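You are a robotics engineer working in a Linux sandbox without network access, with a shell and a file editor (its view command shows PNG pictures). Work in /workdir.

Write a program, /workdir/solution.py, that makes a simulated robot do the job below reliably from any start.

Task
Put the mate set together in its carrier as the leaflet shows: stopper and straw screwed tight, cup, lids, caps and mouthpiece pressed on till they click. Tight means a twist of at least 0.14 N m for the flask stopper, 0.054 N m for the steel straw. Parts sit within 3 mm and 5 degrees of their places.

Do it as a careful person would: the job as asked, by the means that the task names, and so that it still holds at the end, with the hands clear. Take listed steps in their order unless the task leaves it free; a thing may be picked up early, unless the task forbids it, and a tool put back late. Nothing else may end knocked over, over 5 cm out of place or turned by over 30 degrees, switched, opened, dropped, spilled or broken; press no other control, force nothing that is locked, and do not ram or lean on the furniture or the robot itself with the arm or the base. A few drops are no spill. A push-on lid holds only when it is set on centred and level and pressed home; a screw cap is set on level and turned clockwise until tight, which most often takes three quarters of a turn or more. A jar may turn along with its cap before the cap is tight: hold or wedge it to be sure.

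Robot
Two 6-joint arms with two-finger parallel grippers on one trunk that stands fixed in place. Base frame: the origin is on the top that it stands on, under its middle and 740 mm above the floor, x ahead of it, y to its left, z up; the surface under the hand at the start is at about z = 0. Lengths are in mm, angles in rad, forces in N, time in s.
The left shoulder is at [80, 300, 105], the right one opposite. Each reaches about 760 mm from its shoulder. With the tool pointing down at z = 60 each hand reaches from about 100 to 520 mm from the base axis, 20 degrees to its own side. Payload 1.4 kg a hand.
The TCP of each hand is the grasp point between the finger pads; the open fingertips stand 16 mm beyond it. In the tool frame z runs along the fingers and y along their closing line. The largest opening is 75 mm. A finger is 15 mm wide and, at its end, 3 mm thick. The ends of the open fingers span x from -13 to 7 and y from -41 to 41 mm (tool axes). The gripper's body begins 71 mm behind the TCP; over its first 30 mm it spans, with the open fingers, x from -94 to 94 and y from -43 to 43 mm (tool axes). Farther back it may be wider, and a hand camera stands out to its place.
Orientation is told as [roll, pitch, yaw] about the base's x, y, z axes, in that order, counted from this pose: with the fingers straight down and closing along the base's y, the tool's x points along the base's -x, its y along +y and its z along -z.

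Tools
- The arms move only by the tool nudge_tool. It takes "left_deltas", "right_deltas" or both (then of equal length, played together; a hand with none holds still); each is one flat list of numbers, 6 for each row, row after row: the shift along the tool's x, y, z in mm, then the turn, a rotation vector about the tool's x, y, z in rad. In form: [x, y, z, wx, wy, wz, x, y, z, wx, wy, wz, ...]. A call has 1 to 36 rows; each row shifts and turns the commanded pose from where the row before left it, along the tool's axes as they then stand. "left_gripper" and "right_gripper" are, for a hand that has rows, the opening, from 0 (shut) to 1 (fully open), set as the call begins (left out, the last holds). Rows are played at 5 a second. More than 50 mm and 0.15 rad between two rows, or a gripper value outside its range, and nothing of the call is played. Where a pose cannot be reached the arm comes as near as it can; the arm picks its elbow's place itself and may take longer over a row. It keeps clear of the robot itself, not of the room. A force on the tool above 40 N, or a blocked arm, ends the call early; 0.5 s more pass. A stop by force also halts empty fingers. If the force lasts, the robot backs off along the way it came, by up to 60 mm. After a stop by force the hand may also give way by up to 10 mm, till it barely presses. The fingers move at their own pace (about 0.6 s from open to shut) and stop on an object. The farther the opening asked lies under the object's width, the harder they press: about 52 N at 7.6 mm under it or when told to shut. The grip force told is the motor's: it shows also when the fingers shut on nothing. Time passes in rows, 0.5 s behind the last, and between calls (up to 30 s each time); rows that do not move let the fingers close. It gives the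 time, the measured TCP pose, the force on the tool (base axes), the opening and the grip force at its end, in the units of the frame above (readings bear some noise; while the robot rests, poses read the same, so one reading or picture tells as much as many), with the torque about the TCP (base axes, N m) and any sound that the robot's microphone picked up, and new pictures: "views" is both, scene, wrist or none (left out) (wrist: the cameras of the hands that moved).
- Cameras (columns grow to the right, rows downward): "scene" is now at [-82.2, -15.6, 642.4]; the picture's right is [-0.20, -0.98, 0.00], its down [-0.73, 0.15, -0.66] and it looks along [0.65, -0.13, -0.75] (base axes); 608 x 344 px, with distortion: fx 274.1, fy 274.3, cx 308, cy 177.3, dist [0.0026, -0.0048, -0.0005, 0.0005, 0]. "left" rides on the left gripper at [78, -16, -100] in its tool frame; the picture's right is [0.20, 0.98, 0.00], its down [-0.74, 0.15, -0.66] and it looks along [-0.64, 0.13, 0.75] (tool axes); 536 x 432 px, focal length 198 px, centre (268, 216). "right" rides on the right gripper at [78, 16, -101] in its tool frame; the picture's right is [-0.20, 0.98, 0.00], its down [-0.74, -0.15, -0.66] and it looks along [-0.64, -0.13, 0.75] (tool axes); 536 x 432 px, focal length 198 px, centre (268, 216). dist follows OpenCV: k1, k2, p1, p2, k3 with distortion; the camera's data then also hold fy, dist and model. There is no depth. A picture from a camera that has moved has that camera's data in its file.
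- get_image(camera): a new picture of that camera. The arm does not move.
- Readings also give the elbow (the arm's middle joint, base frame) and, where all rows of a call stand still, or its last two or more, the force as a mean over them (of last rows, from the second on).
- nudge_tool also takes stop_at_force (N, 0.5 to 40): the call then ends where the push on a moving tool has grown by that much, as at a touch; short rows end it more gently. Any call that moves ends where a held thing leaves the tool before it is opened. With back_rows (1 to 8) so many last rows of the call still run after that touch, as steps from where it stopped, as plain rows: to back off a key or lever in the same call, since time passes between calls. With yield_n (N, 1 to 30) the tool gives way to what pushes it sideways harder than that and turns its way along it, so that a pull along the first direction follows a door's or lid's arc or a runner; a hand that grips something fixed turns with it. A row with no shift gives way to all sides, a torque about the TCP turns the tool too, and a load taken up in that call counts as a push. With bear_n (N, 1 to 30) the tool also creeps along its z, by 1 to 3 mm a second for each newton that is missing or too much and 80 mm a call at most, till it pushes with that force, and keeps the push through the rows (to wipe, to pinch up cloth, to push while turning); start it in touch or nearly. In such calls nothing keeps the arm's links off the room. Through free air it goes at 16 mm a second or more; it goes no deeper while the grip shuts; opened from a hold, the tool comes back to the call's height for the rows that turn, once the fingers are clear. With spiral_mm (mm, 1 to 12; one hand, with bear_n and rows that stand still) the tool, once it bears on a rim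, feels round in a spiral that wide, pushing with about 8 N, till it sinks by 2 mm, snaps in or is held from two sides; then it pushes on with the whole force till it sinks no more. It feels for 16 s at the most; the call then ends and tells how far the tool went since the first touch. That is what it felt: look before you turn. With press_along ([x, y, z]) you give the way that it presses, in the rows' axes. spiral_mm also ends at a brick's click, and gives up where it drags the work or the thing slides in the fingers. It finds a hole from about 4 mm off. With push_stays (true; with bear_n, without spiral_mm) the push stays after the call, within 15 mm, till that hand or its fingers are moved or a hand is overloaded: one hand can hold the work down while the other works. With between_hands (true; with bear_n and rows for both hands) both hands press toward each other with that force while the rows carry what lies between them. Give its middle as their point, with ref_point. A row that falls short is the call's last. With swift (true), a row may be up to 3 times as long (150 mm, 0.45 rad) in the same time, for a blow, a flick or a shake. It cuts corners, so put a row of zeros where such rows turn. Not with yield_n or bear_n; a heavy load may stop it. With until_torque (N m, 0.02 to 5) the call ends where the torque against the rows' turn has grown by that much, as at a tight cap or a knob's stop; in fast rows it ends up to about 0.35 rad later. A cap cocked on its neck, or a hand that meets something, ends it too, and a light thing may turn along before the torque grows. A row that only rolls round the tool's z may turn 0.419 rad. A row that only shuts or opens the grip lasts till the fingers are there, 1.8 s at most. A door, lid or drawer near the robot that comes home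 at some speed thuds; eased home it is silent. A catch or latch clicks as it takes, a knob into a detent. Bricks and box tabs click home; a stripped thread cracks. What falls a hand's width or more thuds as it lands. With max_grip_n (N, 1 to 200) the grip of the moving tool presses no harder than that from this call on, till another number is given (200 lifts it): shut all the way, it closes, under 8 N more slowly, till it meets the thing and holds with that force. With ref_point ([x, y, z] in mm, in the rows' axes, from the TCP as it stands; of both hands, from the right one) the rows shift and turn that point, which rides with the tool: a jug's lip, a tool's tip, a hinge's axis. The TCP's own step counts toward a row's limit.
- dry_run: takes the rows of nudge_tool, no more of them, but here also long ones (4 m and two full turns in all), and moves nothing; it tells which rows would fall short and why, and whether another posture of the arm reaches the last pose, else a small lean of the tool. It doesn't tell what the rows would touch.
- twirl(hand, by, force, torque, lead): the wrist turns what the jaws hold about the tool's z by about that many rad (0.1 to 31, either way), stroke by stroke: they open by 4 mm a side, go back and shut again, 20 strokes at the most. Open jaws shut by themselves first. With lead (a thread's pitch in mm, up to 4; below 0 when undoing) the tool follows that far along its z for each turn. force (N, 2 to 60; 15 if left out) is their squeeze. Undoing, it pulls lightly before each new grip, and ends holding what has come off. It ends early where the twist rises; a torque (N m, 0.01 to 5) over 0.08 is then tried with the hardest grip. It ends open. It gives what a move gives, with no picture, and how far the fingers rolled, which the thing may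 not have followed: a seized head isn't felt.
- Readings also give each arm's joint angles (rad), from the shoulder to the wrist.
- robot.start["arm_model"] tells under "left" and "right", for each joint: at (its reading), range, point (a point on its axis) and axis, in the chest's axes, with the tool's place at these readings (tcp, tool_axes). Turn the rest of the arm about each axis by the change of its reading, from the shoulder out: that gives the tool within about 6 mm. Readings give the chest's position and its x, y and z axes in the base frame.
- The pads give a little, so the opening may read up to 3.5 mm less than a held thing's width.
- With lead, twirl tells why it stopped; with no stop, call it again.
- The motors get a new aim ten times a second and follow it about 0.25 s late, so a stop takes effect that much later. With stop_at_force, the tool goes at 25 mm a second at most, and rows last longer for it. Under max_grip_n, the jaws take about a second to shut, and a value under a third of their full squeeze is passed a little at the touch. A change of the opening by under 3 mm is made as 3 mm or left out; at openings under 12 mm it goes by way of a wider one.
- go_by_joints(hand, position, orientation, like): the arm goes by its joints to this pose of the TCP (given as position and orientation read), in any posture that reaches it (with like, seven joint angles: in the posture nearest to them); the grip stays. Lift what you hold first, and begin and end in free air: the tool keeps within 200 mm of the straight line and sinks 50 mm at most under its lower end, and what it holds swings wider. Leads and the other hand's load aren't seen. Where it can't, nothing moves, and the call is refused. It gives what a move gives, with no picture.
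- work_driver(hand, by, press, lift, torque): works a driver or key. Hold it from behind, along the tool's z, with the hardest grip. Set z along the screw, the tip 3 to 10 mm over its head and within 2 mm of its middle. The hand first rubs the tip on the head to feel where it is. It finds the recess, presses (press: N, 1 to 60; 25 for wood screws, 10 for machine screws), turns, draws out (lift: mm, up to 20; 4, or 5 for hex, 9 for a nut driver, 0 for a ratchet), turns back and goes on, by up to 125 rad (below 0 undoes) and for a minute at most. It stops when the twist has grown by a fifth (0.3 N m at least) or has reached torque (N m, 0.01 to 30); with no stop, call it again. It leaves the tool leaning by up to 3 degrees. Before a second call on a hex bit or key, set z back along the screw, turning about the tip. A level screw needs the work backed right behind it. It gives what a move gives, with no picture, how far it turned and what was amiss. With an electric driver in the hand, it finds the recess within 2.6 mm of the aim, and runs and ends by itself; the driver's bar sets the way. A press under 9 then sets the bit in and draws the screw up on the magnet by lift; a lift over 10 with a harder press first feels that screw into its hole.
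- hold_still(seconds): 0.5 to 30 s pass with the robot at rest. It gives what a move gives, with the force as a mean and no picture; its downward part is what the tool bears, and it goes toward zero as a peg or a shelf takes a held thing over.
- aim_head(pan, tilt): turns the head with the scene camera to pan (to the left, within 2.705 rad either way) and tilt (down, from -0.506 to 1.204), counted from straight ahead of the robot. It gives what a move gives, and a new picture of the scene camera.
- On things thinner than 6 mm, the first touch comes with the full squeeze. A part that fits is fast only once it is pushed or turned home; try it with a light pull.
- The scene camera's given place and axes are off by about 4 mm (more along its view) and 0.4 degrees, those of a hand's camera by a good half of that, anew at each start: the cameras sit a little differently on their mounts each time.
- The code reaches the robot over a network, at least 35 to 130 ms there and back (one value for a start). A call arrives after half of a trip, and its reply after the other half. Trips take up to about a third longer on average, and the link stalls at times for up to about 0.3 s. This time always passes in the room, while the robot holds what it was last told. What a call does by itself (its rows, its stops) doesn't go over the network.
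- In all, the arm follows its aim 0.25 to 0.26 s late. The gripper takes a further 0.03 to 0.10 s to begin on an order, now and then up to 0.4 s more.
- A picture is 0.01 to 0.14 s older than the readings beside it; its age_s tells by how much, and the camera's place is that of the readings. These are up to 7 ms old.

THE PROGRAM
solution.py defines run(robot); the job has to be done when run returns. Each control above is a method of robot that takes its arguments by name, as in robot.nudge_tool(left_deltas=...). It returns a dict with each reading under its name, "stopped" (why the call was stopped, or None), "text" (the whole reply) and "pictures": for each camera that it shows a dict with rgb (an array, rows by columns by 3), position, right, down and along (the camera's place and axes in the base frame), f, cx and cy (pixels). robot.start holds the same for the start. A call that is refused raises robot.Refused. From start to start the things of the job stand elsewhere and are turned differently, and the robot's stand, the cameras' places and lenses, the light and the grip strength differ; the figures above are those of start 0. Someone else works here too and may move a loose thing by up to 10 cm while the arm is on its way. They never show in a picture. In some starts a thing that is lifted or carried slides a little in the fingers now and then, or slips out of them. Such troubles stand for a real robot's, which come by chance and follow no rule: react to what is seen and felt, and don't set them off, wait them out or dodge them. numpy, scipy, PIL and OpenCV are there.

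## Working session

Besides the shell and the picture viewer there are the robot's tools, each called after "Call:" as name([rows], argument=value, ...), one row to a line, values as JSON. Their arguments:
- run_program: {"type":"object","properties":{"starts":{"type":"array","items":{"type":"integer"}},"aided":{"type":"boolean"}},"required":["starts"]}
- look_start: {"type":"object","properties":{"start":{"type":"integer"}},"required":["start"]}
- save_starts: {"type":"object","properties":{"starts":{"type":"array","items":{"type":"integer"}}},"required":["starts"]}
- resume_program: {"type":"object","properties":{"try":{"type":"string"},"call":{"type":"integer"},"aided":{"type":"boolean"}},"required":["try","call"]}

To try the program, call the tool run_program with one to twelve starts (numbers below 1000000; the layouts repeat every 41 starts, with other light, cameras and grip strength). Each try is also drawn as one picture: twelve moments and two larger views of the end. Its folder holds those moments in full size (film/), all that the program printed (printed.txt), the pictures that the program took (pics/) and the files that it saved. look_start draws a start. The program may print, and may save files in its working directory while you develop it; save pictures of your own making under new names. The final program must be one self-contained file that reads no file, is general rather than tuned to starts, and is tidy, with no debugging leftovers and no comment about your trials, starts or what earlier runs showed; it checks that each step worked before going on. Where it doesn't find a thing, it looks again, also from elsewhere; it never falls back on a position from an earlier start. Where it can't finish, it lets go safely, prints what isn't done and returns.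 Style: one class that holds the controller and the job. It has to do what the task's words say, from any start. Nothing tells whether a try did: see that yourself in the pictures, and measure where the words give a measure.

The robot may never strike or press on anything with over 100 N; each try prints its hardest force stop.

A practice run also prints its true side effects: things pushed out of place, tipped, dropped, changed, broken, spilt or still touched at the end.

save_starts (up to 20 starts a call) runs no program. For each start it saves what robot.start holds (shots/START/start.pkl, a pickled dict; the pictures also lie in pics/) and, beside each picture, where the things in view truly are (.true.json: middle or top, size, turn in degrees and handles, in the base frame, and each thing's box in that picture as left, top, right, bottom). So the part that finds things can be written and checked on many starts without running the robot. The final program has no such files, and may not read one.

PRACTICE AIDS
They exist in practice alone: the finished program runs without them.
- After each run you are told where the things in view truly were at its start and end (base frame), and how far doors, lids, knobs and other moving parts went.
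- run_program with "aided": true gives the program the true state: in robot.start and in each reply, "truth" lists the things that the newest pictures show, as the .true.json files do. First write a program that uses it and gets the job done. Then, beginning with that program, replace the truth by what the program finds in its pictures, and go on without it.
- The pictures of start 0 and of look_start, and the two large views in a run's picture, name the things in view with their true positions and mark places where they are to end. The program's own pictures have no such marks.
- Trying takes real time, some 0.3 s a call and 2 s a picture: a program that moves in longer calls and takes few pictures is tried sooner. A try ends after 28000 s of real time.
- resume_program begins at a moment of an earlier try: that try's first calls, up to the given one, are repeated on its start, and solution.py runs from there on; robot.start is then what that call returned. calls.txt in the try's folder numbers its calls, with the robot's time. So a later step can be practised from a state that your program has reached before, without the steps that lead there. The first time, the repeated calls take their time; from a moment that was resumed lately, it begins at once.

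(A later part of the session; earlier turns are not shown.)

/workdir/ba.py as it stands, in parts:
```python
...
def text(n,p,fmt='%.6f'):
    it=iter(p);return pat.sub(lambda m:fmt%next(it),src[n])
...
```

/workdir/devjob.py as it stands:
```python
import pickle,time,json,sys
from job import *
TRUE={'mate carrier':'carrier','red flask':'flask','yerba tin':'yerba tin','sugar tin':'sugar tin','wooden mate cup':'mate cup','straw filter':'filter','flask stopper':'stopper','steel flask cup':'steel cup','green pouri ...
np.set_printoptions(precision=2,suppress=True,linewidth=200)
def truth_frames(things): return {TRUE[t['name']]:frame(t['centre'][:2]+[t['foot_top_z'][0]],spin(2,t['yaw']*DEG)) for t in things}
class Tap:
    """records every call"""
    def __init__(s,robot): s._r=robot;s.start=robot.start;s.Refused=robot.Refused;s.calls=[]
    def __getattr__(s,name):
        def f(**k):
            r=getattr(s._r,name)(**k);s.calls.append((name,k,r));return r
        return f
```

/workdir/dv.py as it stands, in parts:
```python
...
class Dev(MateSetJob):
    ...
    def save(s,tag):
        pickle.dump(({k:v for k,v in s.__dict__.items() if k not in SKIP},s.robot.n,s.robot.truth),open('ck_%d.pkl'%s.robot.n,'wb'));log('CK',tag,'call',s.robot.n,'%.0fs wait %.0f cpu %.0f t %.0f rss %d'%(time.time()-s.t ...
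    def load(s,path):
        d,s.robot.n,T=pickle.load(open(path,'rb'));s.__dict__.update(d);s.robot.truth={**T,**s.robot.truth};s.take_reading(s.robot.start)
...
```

View /workdir/v/ends60.png

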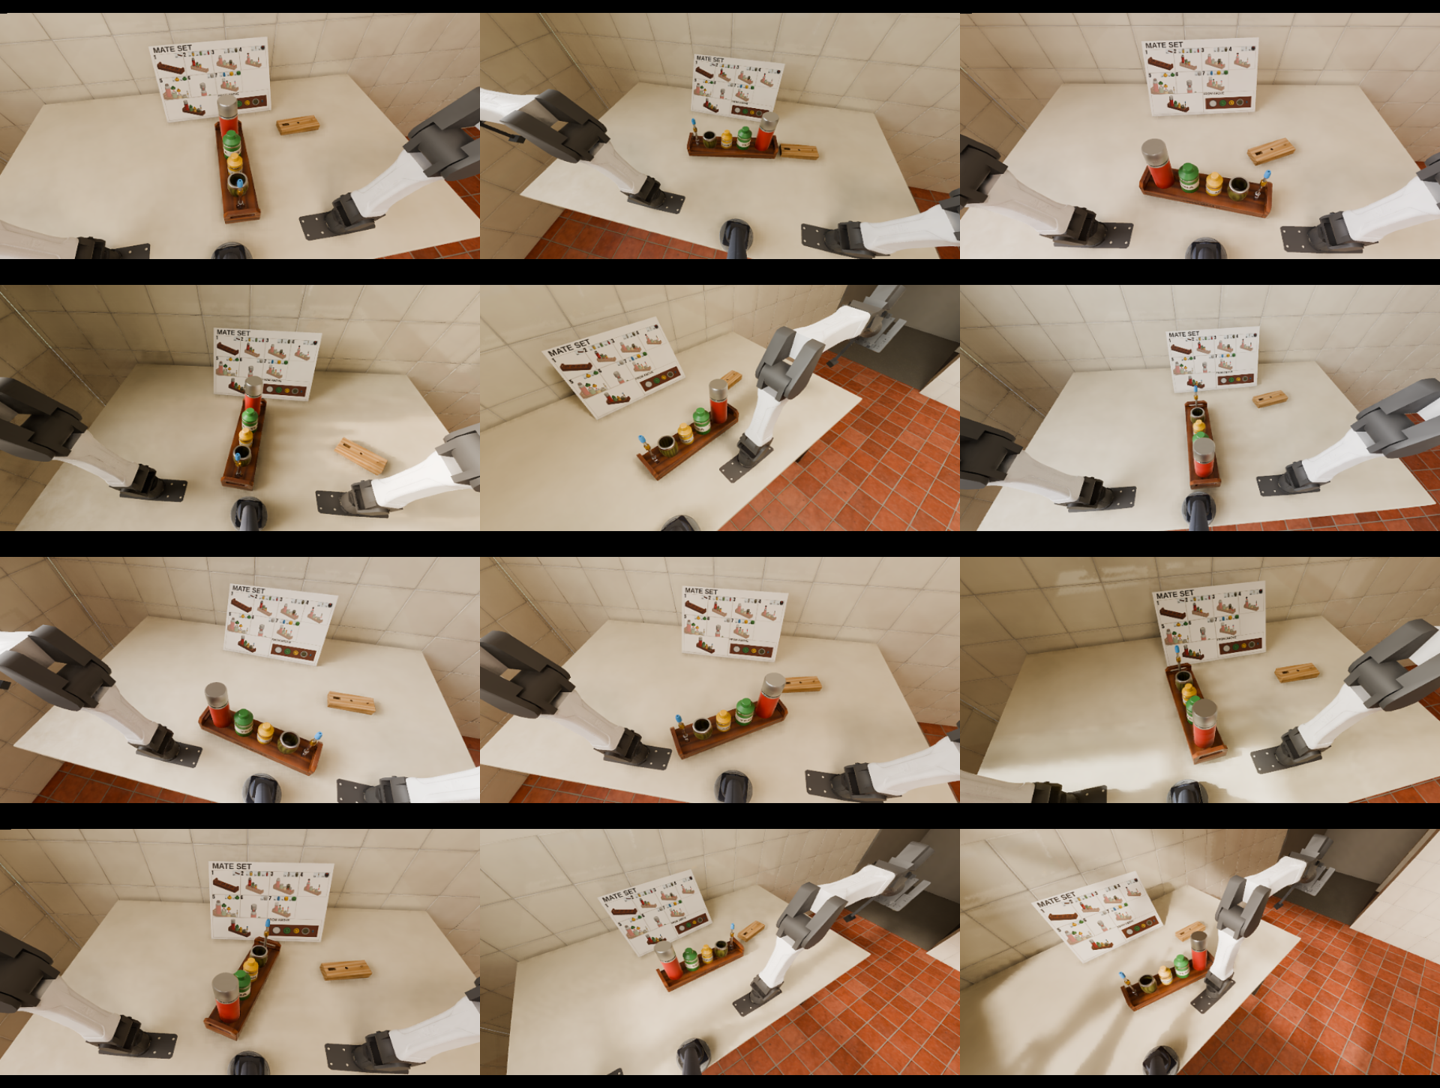

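```bash
cd /workdir && for s in 657 663 664; do echo "== $s"; ls runs/060_start$s/pics | grep scene.png | cut -d_ -f1 | tr '\n' ' '; echo; grep -v -E "nudge_tool|get_image" runs/060_start$s/calls.txt | awk '{printf "%s:%s ", $1, substr($4,1,4)}' | cut -c1-700; echo; done; grep -n "def command(" -A40 solution.py | cut -c1-130; sed -n 2425,2476p solution.py
```

```text
== 657
000 007 008 009 015 028 044 070 072 073 1022 103 106 107 110 163 215 218 219 256 296 341 395 442 567 715 758 814 875 916 965 
5:aim_ 6:aim_ 7:aim_ 12:aim_ 22:aim_ 34:aim_ 51:go_b 55:aim_ 57:aim_ 58:aim_ 81:go_b 84:aim_ 87:aim_ 88:aim_ 91:aim_ 138:aim_ 186:aim_ 189:aim_ 190:aim_ 225:aim_ 263:aim_ 274:go_b 306:aim_ 358:aim_ 403:aim_ 506:go_b 512:go_b 518:go_b 523:aim_ 648:go_b 653:go_b 660:go_b 667:aim_ 671:go_b 709:aim_ 764:aim_ 824:aim_ 865:aim_ 914:aim_ 970:aim_ 

== 663
000 008 009 010 016 030 047 071 073 074 1004 109 110 112 113 154 157 158 208 255 295 336 388 426 557 719 759 810 861 903 947 
5:aim_ 6:aim_ 7:aim_ 12:aim_ 22:aim_ 34:aim_ 49:go_b 54:aim_ 56:aim_ 57:aim_ 83:go_b 87:aim_ 88:aim_ 90:aim_ 91:aim_ 127:aim_ 130:aim_ 131:aim_ 176:aim_ 220:aim_ 258:aim_ 297:aim_ 346:aim_ 383:aim_ 492:go_b 498:go_b 504:go_b 509:aim_ 649:go_b 654:go_b 660:go_b 667:aim_ 707:aim_ 757:aim_ 807:aim_ 849:aim_ 853:go_b 893:aim_ 949:aim_ 

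== 664
000 007 008 009 015 028 043 069 071 072 1014 113 116 117 162 211 254 294 340 383 570 714 760 804 859 907 962 
5:aim_ 6:aim_ 7:aim_ 12:aim_ 22:aim_ 34:aim_ 51:go_b 55:aim_ 57:aim_ 58:aim_ 93:aim_ 96:aim_ 97:aim_ 137:aim_ 182:aim_ 222:aim_ 260:aim_ 304:aim_ 345:aim_ 508:go_b 514:go_b 520:go_b 525:aim_ 646:go_b 653:go_b 658:go_b 665:aim_ 710:aim_ 753:aim_ 807:aim_ 855:aim_ 909:aim_ 960:aim_ 

971:    def command(self, hand, aims, stride=35.0, rest=1, **options):
972-        """Shifts the commanded frame through the aims; tells whether it got to the last one unstopped."""
973-        rows = []
974-        for aim in aims:
975-            step = np.linalg.inv(self.aim[hand]) @ aim
976-            turn = rotation_vector(step[:3, :3])
977-            count = int(max(np.linalg.norm(step[:3, 3]) / stride, np.linalg.norm(turn) / 0.14)) + 1
978-            rows += [np.r_[Rotation.from_rotvec(-turn * k / count).apply(step[:3, 3]), turn] / count
979-                     for k in range(count)]
980-            self.aim[hand] = aim
981-        return self.play(hand, rows + [np.zeros(6)] * rest, **options)
982-
983-    def move(self, hand, t, push=0.0, **options):
984-        """Moves the tool straight to a true frame, where it is to push down so hard."""
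985-        return self.command(hand, [self.command_for(hand, t, push)], **options)
986-
987-    def settle(self, hand, t, point=(0, 0, 0), within=0.6, tries=4):
988-        """Comes down to a true frame, always from one side, till a point of the tool is there; gives the miss."""
989-        goal = self.read_joints(hand, t)
990-        back = self.read_joints(hand, frame(11 * UP) @ t) - goal
991-        back = np.copysign(np.maximum(np.abs(back), BACKLASH), back + 1e-4)
992-        for attempt in range(tries):
993-            way = joint_angles(hand, self.command_for(hand, t)) + np.outer([1, 0.8, 0.45, 0.2, 0.06, 0], back)
994-            if not self.command(hand, link_frames(hand, way.clip(JOINT_LOW, JOINT_HIGH))[3], rest=2):
995-                raise RuntimeError(f"the {hand} hand was stopped short of its place")
996-            miss = (to_world(self.where(hand), point) - to_world(t, point)) * [1, 1, 0.5]
997-            if np.linalg.norm(miss) < within or attempt == tries - 1:
998-                return np.linalg.norm(miss)
999-            self.lag[hand] += np.clip(goal - self.joints[hand], -0.03, 0.03) * (0.7 if attempt else 1)
1000-
1001-    def set_fingers(self, hand, opening, **options):
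1002-        self.play(hand, np.zeros((2, 6)), opening=opening, **options)
1003-
1004-    # ------------------------------------------------------------------------------------------------------ planning
1005-
1006-    def balls(self, hand, q, opening, load=None):
1007-        """Centres, radii and girths of the balls that cover an arm at the true joint angles q, its load last."""
1008-        tool = hand_balls(hand, opening)
1009-        girth = np.zeros(0)
1010-        if load is not None:
1011-            tool, girth = np.r_[tool, np.c_[load[:, :3], np.full(len(load), 4.0)]], load[:, 3]
            self.move(hand, frame(30 * UP) @ self.where(hand), stride=10)
        if self.held(hand):
            if self.grips(hand, name):
                height = outline_of(name, self.where(name))[:, 2].min()
                self.move(hand, frame(-height * UP) @ self.where(hand), stride=8, stop_at_force=8)
            goals = [goal for goal in (PARTS[name], self.way_back.goal)
                     if goal.base and np.linalg.norm(self.offset(name, goal)[0][:2]) < 8]
            if goals:
                self.put(name, self.seat_of(goals[0], goals[0].rest), [1, 1, 3, 0.03, 0.03, 0], goals[0].base)
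            else:
                self.stand(name, standing(*self.where(name)[:2, 3]))
            self.fallen.add(name)

    def recover(self):
        """Empties the hands safely and takes them up."""
        for hand in sorted(HANDS, key=lambda hand: self.held(hand) is not None):
            if self.held(hand):
                self.unload(hand)
            if self.reading[hand + "_gripper_force"] > 3:
                self.set_fingers(hand, min(self.opening[hand] + 16, WIDEST))
            self.rise(hand, np.clip(270 - self.where(hand)[2, 3], 5, 70))

    def persist(self, action, *arguments):
        """Tries an action up to three times, emptying the hands after each setback; tells whether it went through."""
        for _ in range(3):
            if self.attempt(action, *arguments):
                return True
            print(f"Setback: {self.reason}.")
            self.snags += [pose_of(self.where(hand)) for hand in HANDS]
            self.attempt(self.recover)
        return False

    def run(self):
        """Does the steps in their order; a part that fails is tried again after the others of its step."""
        self.persist(self.survey)
        for name in [name for step in STEPS[1:] for name in step if name in self.things]:
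            self.persist(self.stage, name)
        for step in STEPS:
            for name in step * 3:
                if name in self.left:
                    self.persist(self.assemble, name)
            if set(step) & set(self.left) - self.fastened:
                break
        if not self.left and self.persist(self.inspect):
            report = "The mate set is put together."
        else:
            report = f"Not done: {', '.join(self.left) or 'the last check'} ({self.reason})."
        for hand in HANDS:
            self.attempt(self.park, hand)
        print(report)
```

```bash
cd /workdir && python - <<'EOF'
from PIL import Image, ImageDraw
sel={657:['073','103','107','110','163','215','219','256'],663:['074','109','112','113','154','158','208','255'],664:['072','113','117','162']}
items=[(s,n) for s,v in sel.items() for n in v]
W=Image.new('RGB',(456*4,258*5))
for i,(s,n) in enumerate(items):
    im=Image.open(f'runs/060_start{s}/pics/{n}_scene.png').convert('RGB').resize((456,258))
    ImageDraw.Draw(im).text((4,4),f'{s} {n}',fill=(255,0,0))
    W.paste(im,((i%4)*456,(i//4)*258))
W.save('v/stops60.png')
EOF
```

```text
(no output)
```

View /workdir/v/stops60.png

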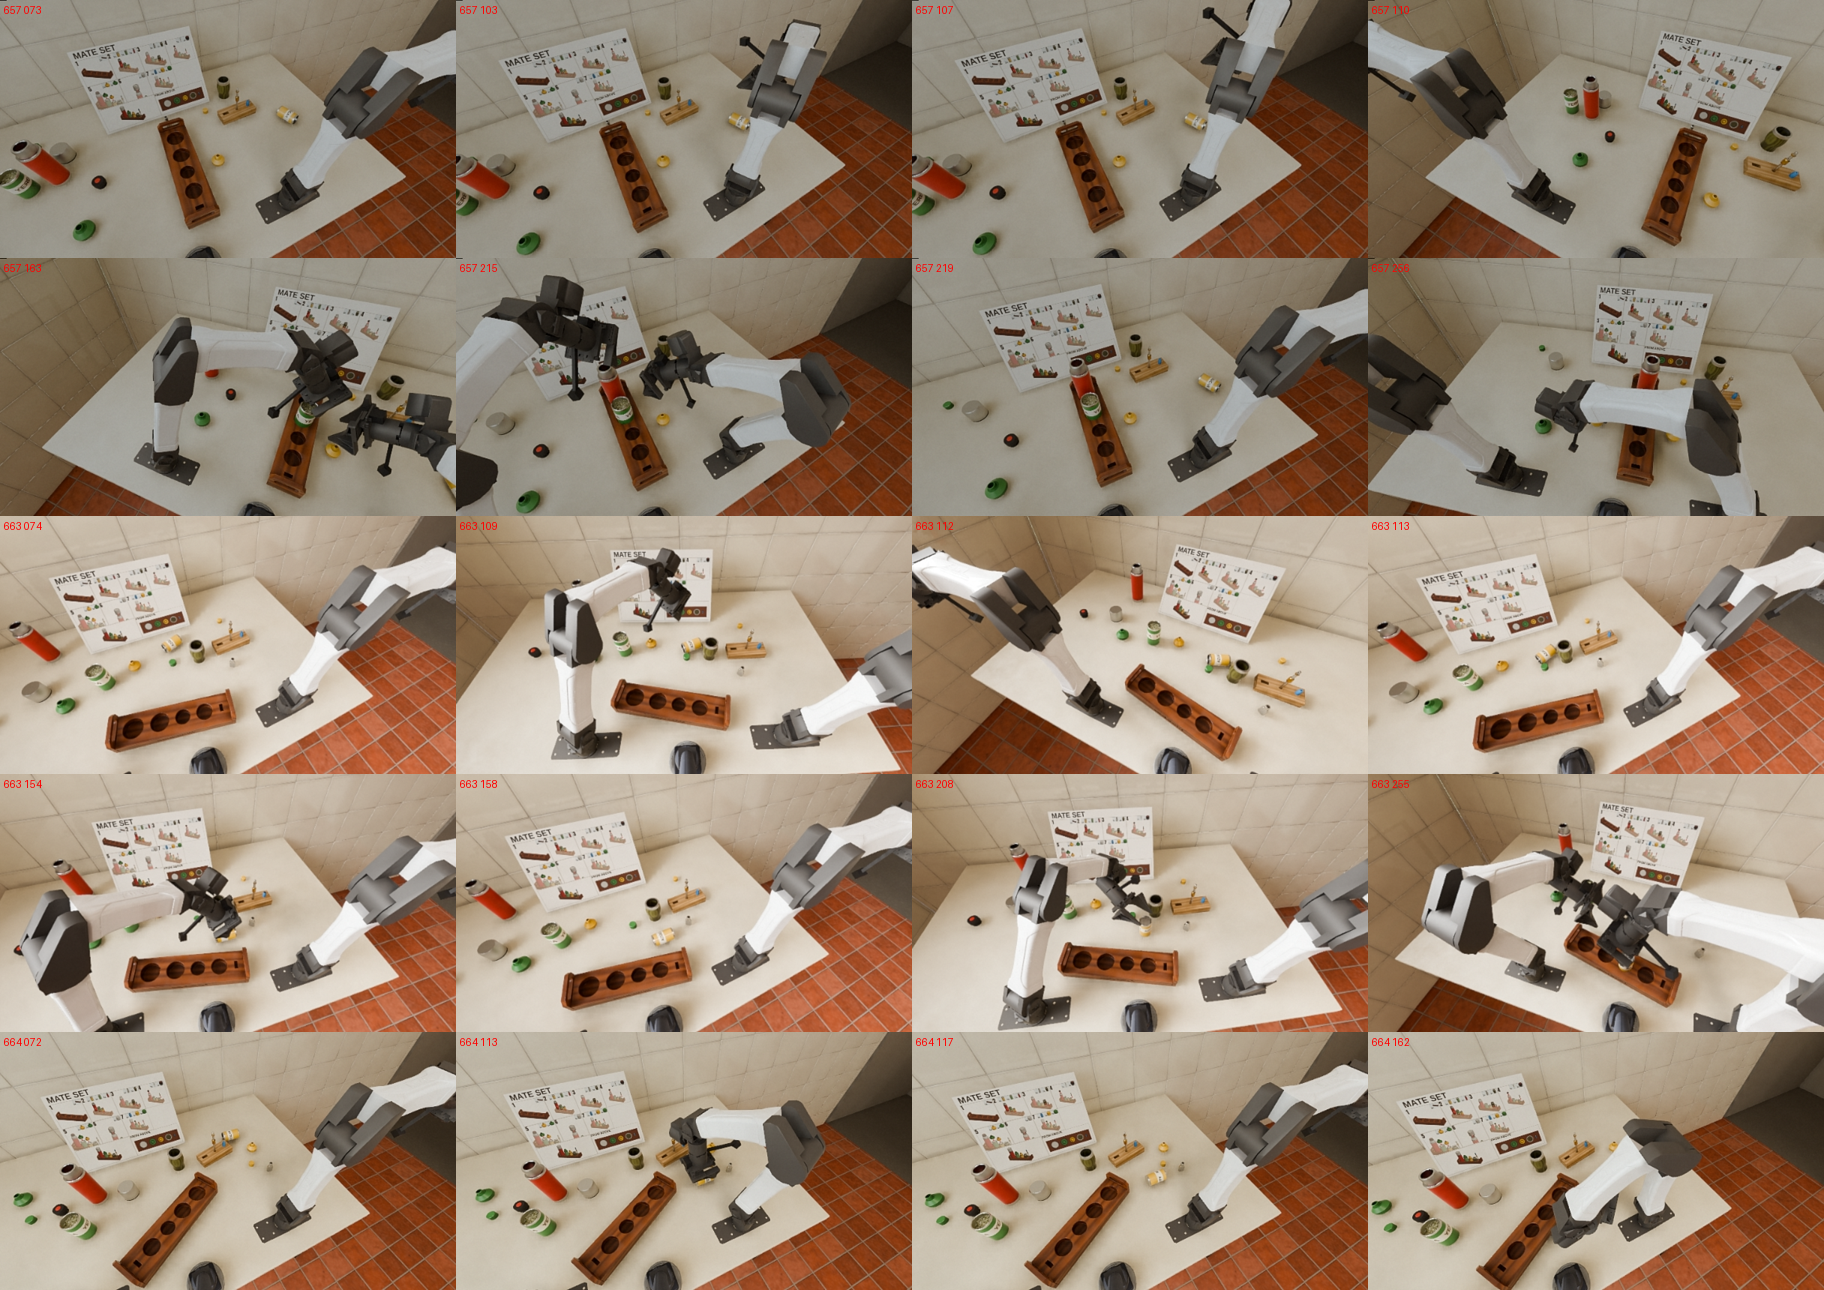

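```bash
cd /workdir && sed -n 56,95p runs/060_start657/calls.txt | awk '{printf "%s:%s:%s  ", $1,$2,substr($4,1,5)}'; echo; ls runs/060_start657/pics | grep png | awk -F_ '$1+0>=72 && $1+0<=112' | tr '\n' ' '; echo; cat exp_full.py | head -30; grep -n "def play(" -A34 solution.py | cut -c1-130
```

```text
56:157.8:nudge  57:159.6:aim_h  58:161.3:aim_h  59:168.3:nudge  60:169.2:nudge  61:175.9:nudge  62:176.7:nudge  63:179.9:nudge  64:180.8:nudge  65:191.4:nudge  66:193.2:nudge  67:194.1:nudge  68:196.5:nudge  69:198.8:nudge  70:199.6:nudge  71:202.0:nudge  72:203.6:nudge  73:204.5:nudge  74:206.9:nudge  75:209.1:nudge  76:209.9:nudge  77:211.7:nudge  78:213.3:nudge  79:214.2:nudge  80:217.0:nudge  81:217.8:go_by  82:218.9:nudge  83:221.1:nudge  84:222.3:aim_h  85:228.3:nudge  86:230.4:nudge  87:232.2:aim_h  88:234.5:aim_h  89:238.8:nudge  90:240.0:nudge  91:241.8:aim_h  92:250.5:nudge  93:252.1:nudge  94:258.2:nudge  95:259.0:nudge  
072_scene.png 073_scene.png 075_right.png 078_right.png 080_right.png 084_right.png 087_right.png 091_right.png 094_right.png 098_right.png 103_scene.png 106_scene.png 107_scene.png 110_scene.png 
import sys,os
os.environ['OMP_NUM_THREADS']='1'
sys.path.insert(0,'/workdir')
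from dv import *
def run(robot): go(robot)
952:    def play(self, hand, rows, opening=None, **options):
953-        """Plays rows in as many calls as they need; tells whether all were played."""
954-        if opening is not None:
955-            options[hand + "_gripper"] = float(np.clip(opening / WIDEST, 0, 1))
956-        for first in range(0, len(rows), 36):
957-            options[hand + "_deltas"] = [float(v) for v in np.ravel(rows[first:first + 36])]
958-            reply = self.take_reading(self.robot.nudge_tool(**options))
959-            if reply["stopped"] or "out of reach" in reply["text"]:
960-                self.anchor(hand)
961-                return False
962-        return True
963-
964-    def anchor(self, hand):
965-        """Commands a hand to where it is, so that its command is known again."""
966-        self.aim[hand] = self.read_frame(hand)
967-        pose = {key: self.reading[f"{hand}_{key}"] for key in ("position", "orientation")}
968-        with contextlib.suppress(self.robot.Refused):
969-            self.take_reading(self.robot.go_by_joints(hand=hand, like=self.reading[f"{hand}_joint angles"], **pose))
970-
971-    def command(self, hand, aims, stride=35.0, rest=1, **options):
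972-        """Shifts the commanded frame through the aims; tells whether it got to the last one unstopped."""
973-        rows = []
974-        for aim in aims:
975-            step = np.linalg.inv(self.aim[hand]) @ aim
976-            turn = rotation_vector(step[:3, :3])
977-            count = int(max(np.linalg.norm(step[:3, 3]) / stride, np.linalg.norm(turn) / 0.14)) + 1
978-            rows += [np.r_[Rotation.from_rotvec(-turn * k / count).apply(step[:3, 3]), turn] / count
979-                     for k in range(count)]
980-            self.aim[hand] = aim
981-        return self.play(hand, rows + [np.zeros(6)] * rest, **options)
982-
983-    def move(self, hand, t, push=0.0, **options):
984-        """Moves the tool straight to a true frame, where it is to push down so hard."""
985-        return self.command(hand, [self.command_for(hand, t, push)], **options)
986-
```

```bash
cd /workdir && cat > probe_reply.py <<'EOF'
import sys
sys.path.insert(0,'/workdir')
import dv
def run(robot):
    print(robot.start['stopped']); print(robot.start['text'][:900])
    robot.get_image(camera='right'); robot.get_image(camera='scene')
EOF
cp probe_reply.py solution.py; ls runs/060_start657/pics | grep png | awk -F_ '$1+0>=75 && $1+0<=103' | while read f; do python -c "
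import json;d=json.load(open('runs/060_start657/pics/${f%.png}.json'));print('$f',[round(v) for v in d['position']])"; done
```

```text
075_right.png [396, -380, 216]
078_right.png [320, -584, 174]
080_right.png [228, -602, 156]
084_right.png [352, -506, 205]
087_right.png [350, -506, 196]
091_right.png [349, -506, 167]
094_right.png [350, -507, 162]
098_right.png [350, -506, 193]
103_scene.png [-94, -39, 638]
```

Call:
resume_program(try="060_start657", call=80)

```text
start 657: the program ran to its end; ended at 217 s after 2 calls; force stops 0; side effects: none; picture: runs/061_start657/film.png
truly, at the start (base frame, mm): mate carrier middle [290.0, -52.0, 37.0], turned 178.0 degrees; red flask middle [443.0, 326.0, 93.0], turned -100.0 degrees; yerba tin middle [436.0, 413.0, 50.0], turned -22.0 degrees; sugar tin middle [413.0, -471.0, 39.0], turned 109.0 degrees; wooden mate cup middle [583.0, -323.0, 44.0], turned 77.0 degrees; straw filter middle [515.0, -51.0, 26.0], turned 78.0 degrees; flask stopper middle [363.0, 211.0, 16.0], turned 170.0 degrees; steel flask cup middle [531.0, 311.0, 27.0], turned 159.0 degrees; green pouring lid middle [232.0, 263.0, 21.0], turned -69.0 degrees; yellow pouring lid middle [278.0, -162.0, 21.0], turned -72.0 degrees; yellow spout cap middle [523.0, -211.0, 9.0], turned 69.0 degrees; steel straw middle [455.0, -323.0, 72.0], turned -88.0 degrees; blue mouthpiece middle [456.0, -373.0, 42.0], turned -88.0 degrees; straw holder middle [455.0, -323.0, 20.0], turned 2.0 degrees; leaflet middle [667.0, -40.0, 133.0], turned -89.0 degrees
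truly, at the end (base frame, mm): mate carrier middle [290.0, -52.0, 37.0], turned 178.0 degrees; red flask middle [443.0, 326.0, 93.0], turned -100.0 degrees; yerba tin middle [436.0, 413.0, 50.0], turned -22.0 degrees; sugar tin middle [284.0, -497.0, 22.0], turned 112.0 degrees; wooden mate cup middle [583.0, -323.0, 44.0], turned 77.0 degrees; straw filter middle [515.0, -51.0, 26.0], turned 78.0 degrees; flask stopper middle [363.0, 211.0, 16.0], turned 170.0 degrees; steel flask cup middle [531.0, 311.0, 27.0], turned 159.0 degrees; green pouring lid middle [232.0, 263.0, 21.0], turned -69.0 degrees; yellow pouring lid middle [278.0, -162.0, 21.0], turned -72.0 degrees; yellow spout cap middle [523.0, -211.0, 9.0], turned 69.0 degrees; steel straw middle [455.0, -323.0, 72.0], turned -88.0 degrees; blue mouthpiece middle [456.0, -373.0, 42.0], turned -88.0 degrees; straw holder middle [455.0, -323.0, 20.0], turned 2.0 degrees
stopped in row 6 (right hand): the held thing left the tool; the commanded pose is now the measured one
t: 217.0
left_position: [65.4, 782.1, 285.6]
left_orientation: [-0.131, -1.044, 1.707]
left_ft_force: [-0.3, -1.2, -0.5]
left_wrist_torque: [-0.01, 0.01, 0.0]
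left_opening: 74.9
left_gripper_force: 0.0
left_joint angles: [-1.571, 0.134, 0.0, 1.368, 0.59, 1.559, 0.068]
left_elbow: [59.9, 354.8, 367.1]
right_position: [324.1, -477.3, 120.5]
right_orientation: [-0.017, 0.539, -2.576]
right_ft_force: [0.8, -1.9, 1.0]
right_wrist_torque: [0.0, 0.02, -0.01]
right_opening: 1.0
right_gripper_force: 0.1
right_joint angles: [-0.988, 0.108, 0.0, 1.915, 1.129, 1.031, 1.581]
right_elbow: [87.1, -340.1, 367.1]
right joints allow a turn about the tool's z of: [0.349, -3.84]
chest position: [-0.0, 0.0, 105.1]
chest axes: [[1.0, 0.0, 0.0], [0.0, 1.0, 0.0], [0.0, 0.0, 1.0]]
head pan, tilt: [-0.45, 0.901]
stopped in row 6 (right hand): the held thing left the tool; the commanded pose is now the measured on
```

```bash
cd /workdir && cp job.py solution.py && md5sum solution.py
```

```text
e2df73126637c7a4d27294cbdf3a5862  solution.py
```

```bash
cd /workdir && cmp solution.py runs/060_start668/solution.py && cmp solution.py runs/059_start645/solution.py && echo "solution.py is the tried file"; for d in runs/*; do if [ -f $d/solution.py ] && ! grep -q "/workdir" $d/solution.py; then echo "$(basename $d | cut -d_ -f1) $(wc -l < $d/solution.py) $(tail -1 $d/printed.txt 2>/dev/null | cut -c1-28)"; fi; done | sort | uniq -c | cut -c1-80 | tail -24
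```

```text
solution.py is the tried file
      6 041 2391 The mate set is put together
     12 046 2400 The mate set is put together
      1 047 3 stopped in row 14 (left hand
      1 048 2401 Not done: steel cup, mouthpi
     11 048 2401 The mate set is put together
      1 053 2455 Not done: stopper, yellow li
     11 053 2455 The mate set is put together
      1 056 2455 The mate set is put together
     12 059 2478 The mate set is put together
     12 060 2478 The mate set is put together
```

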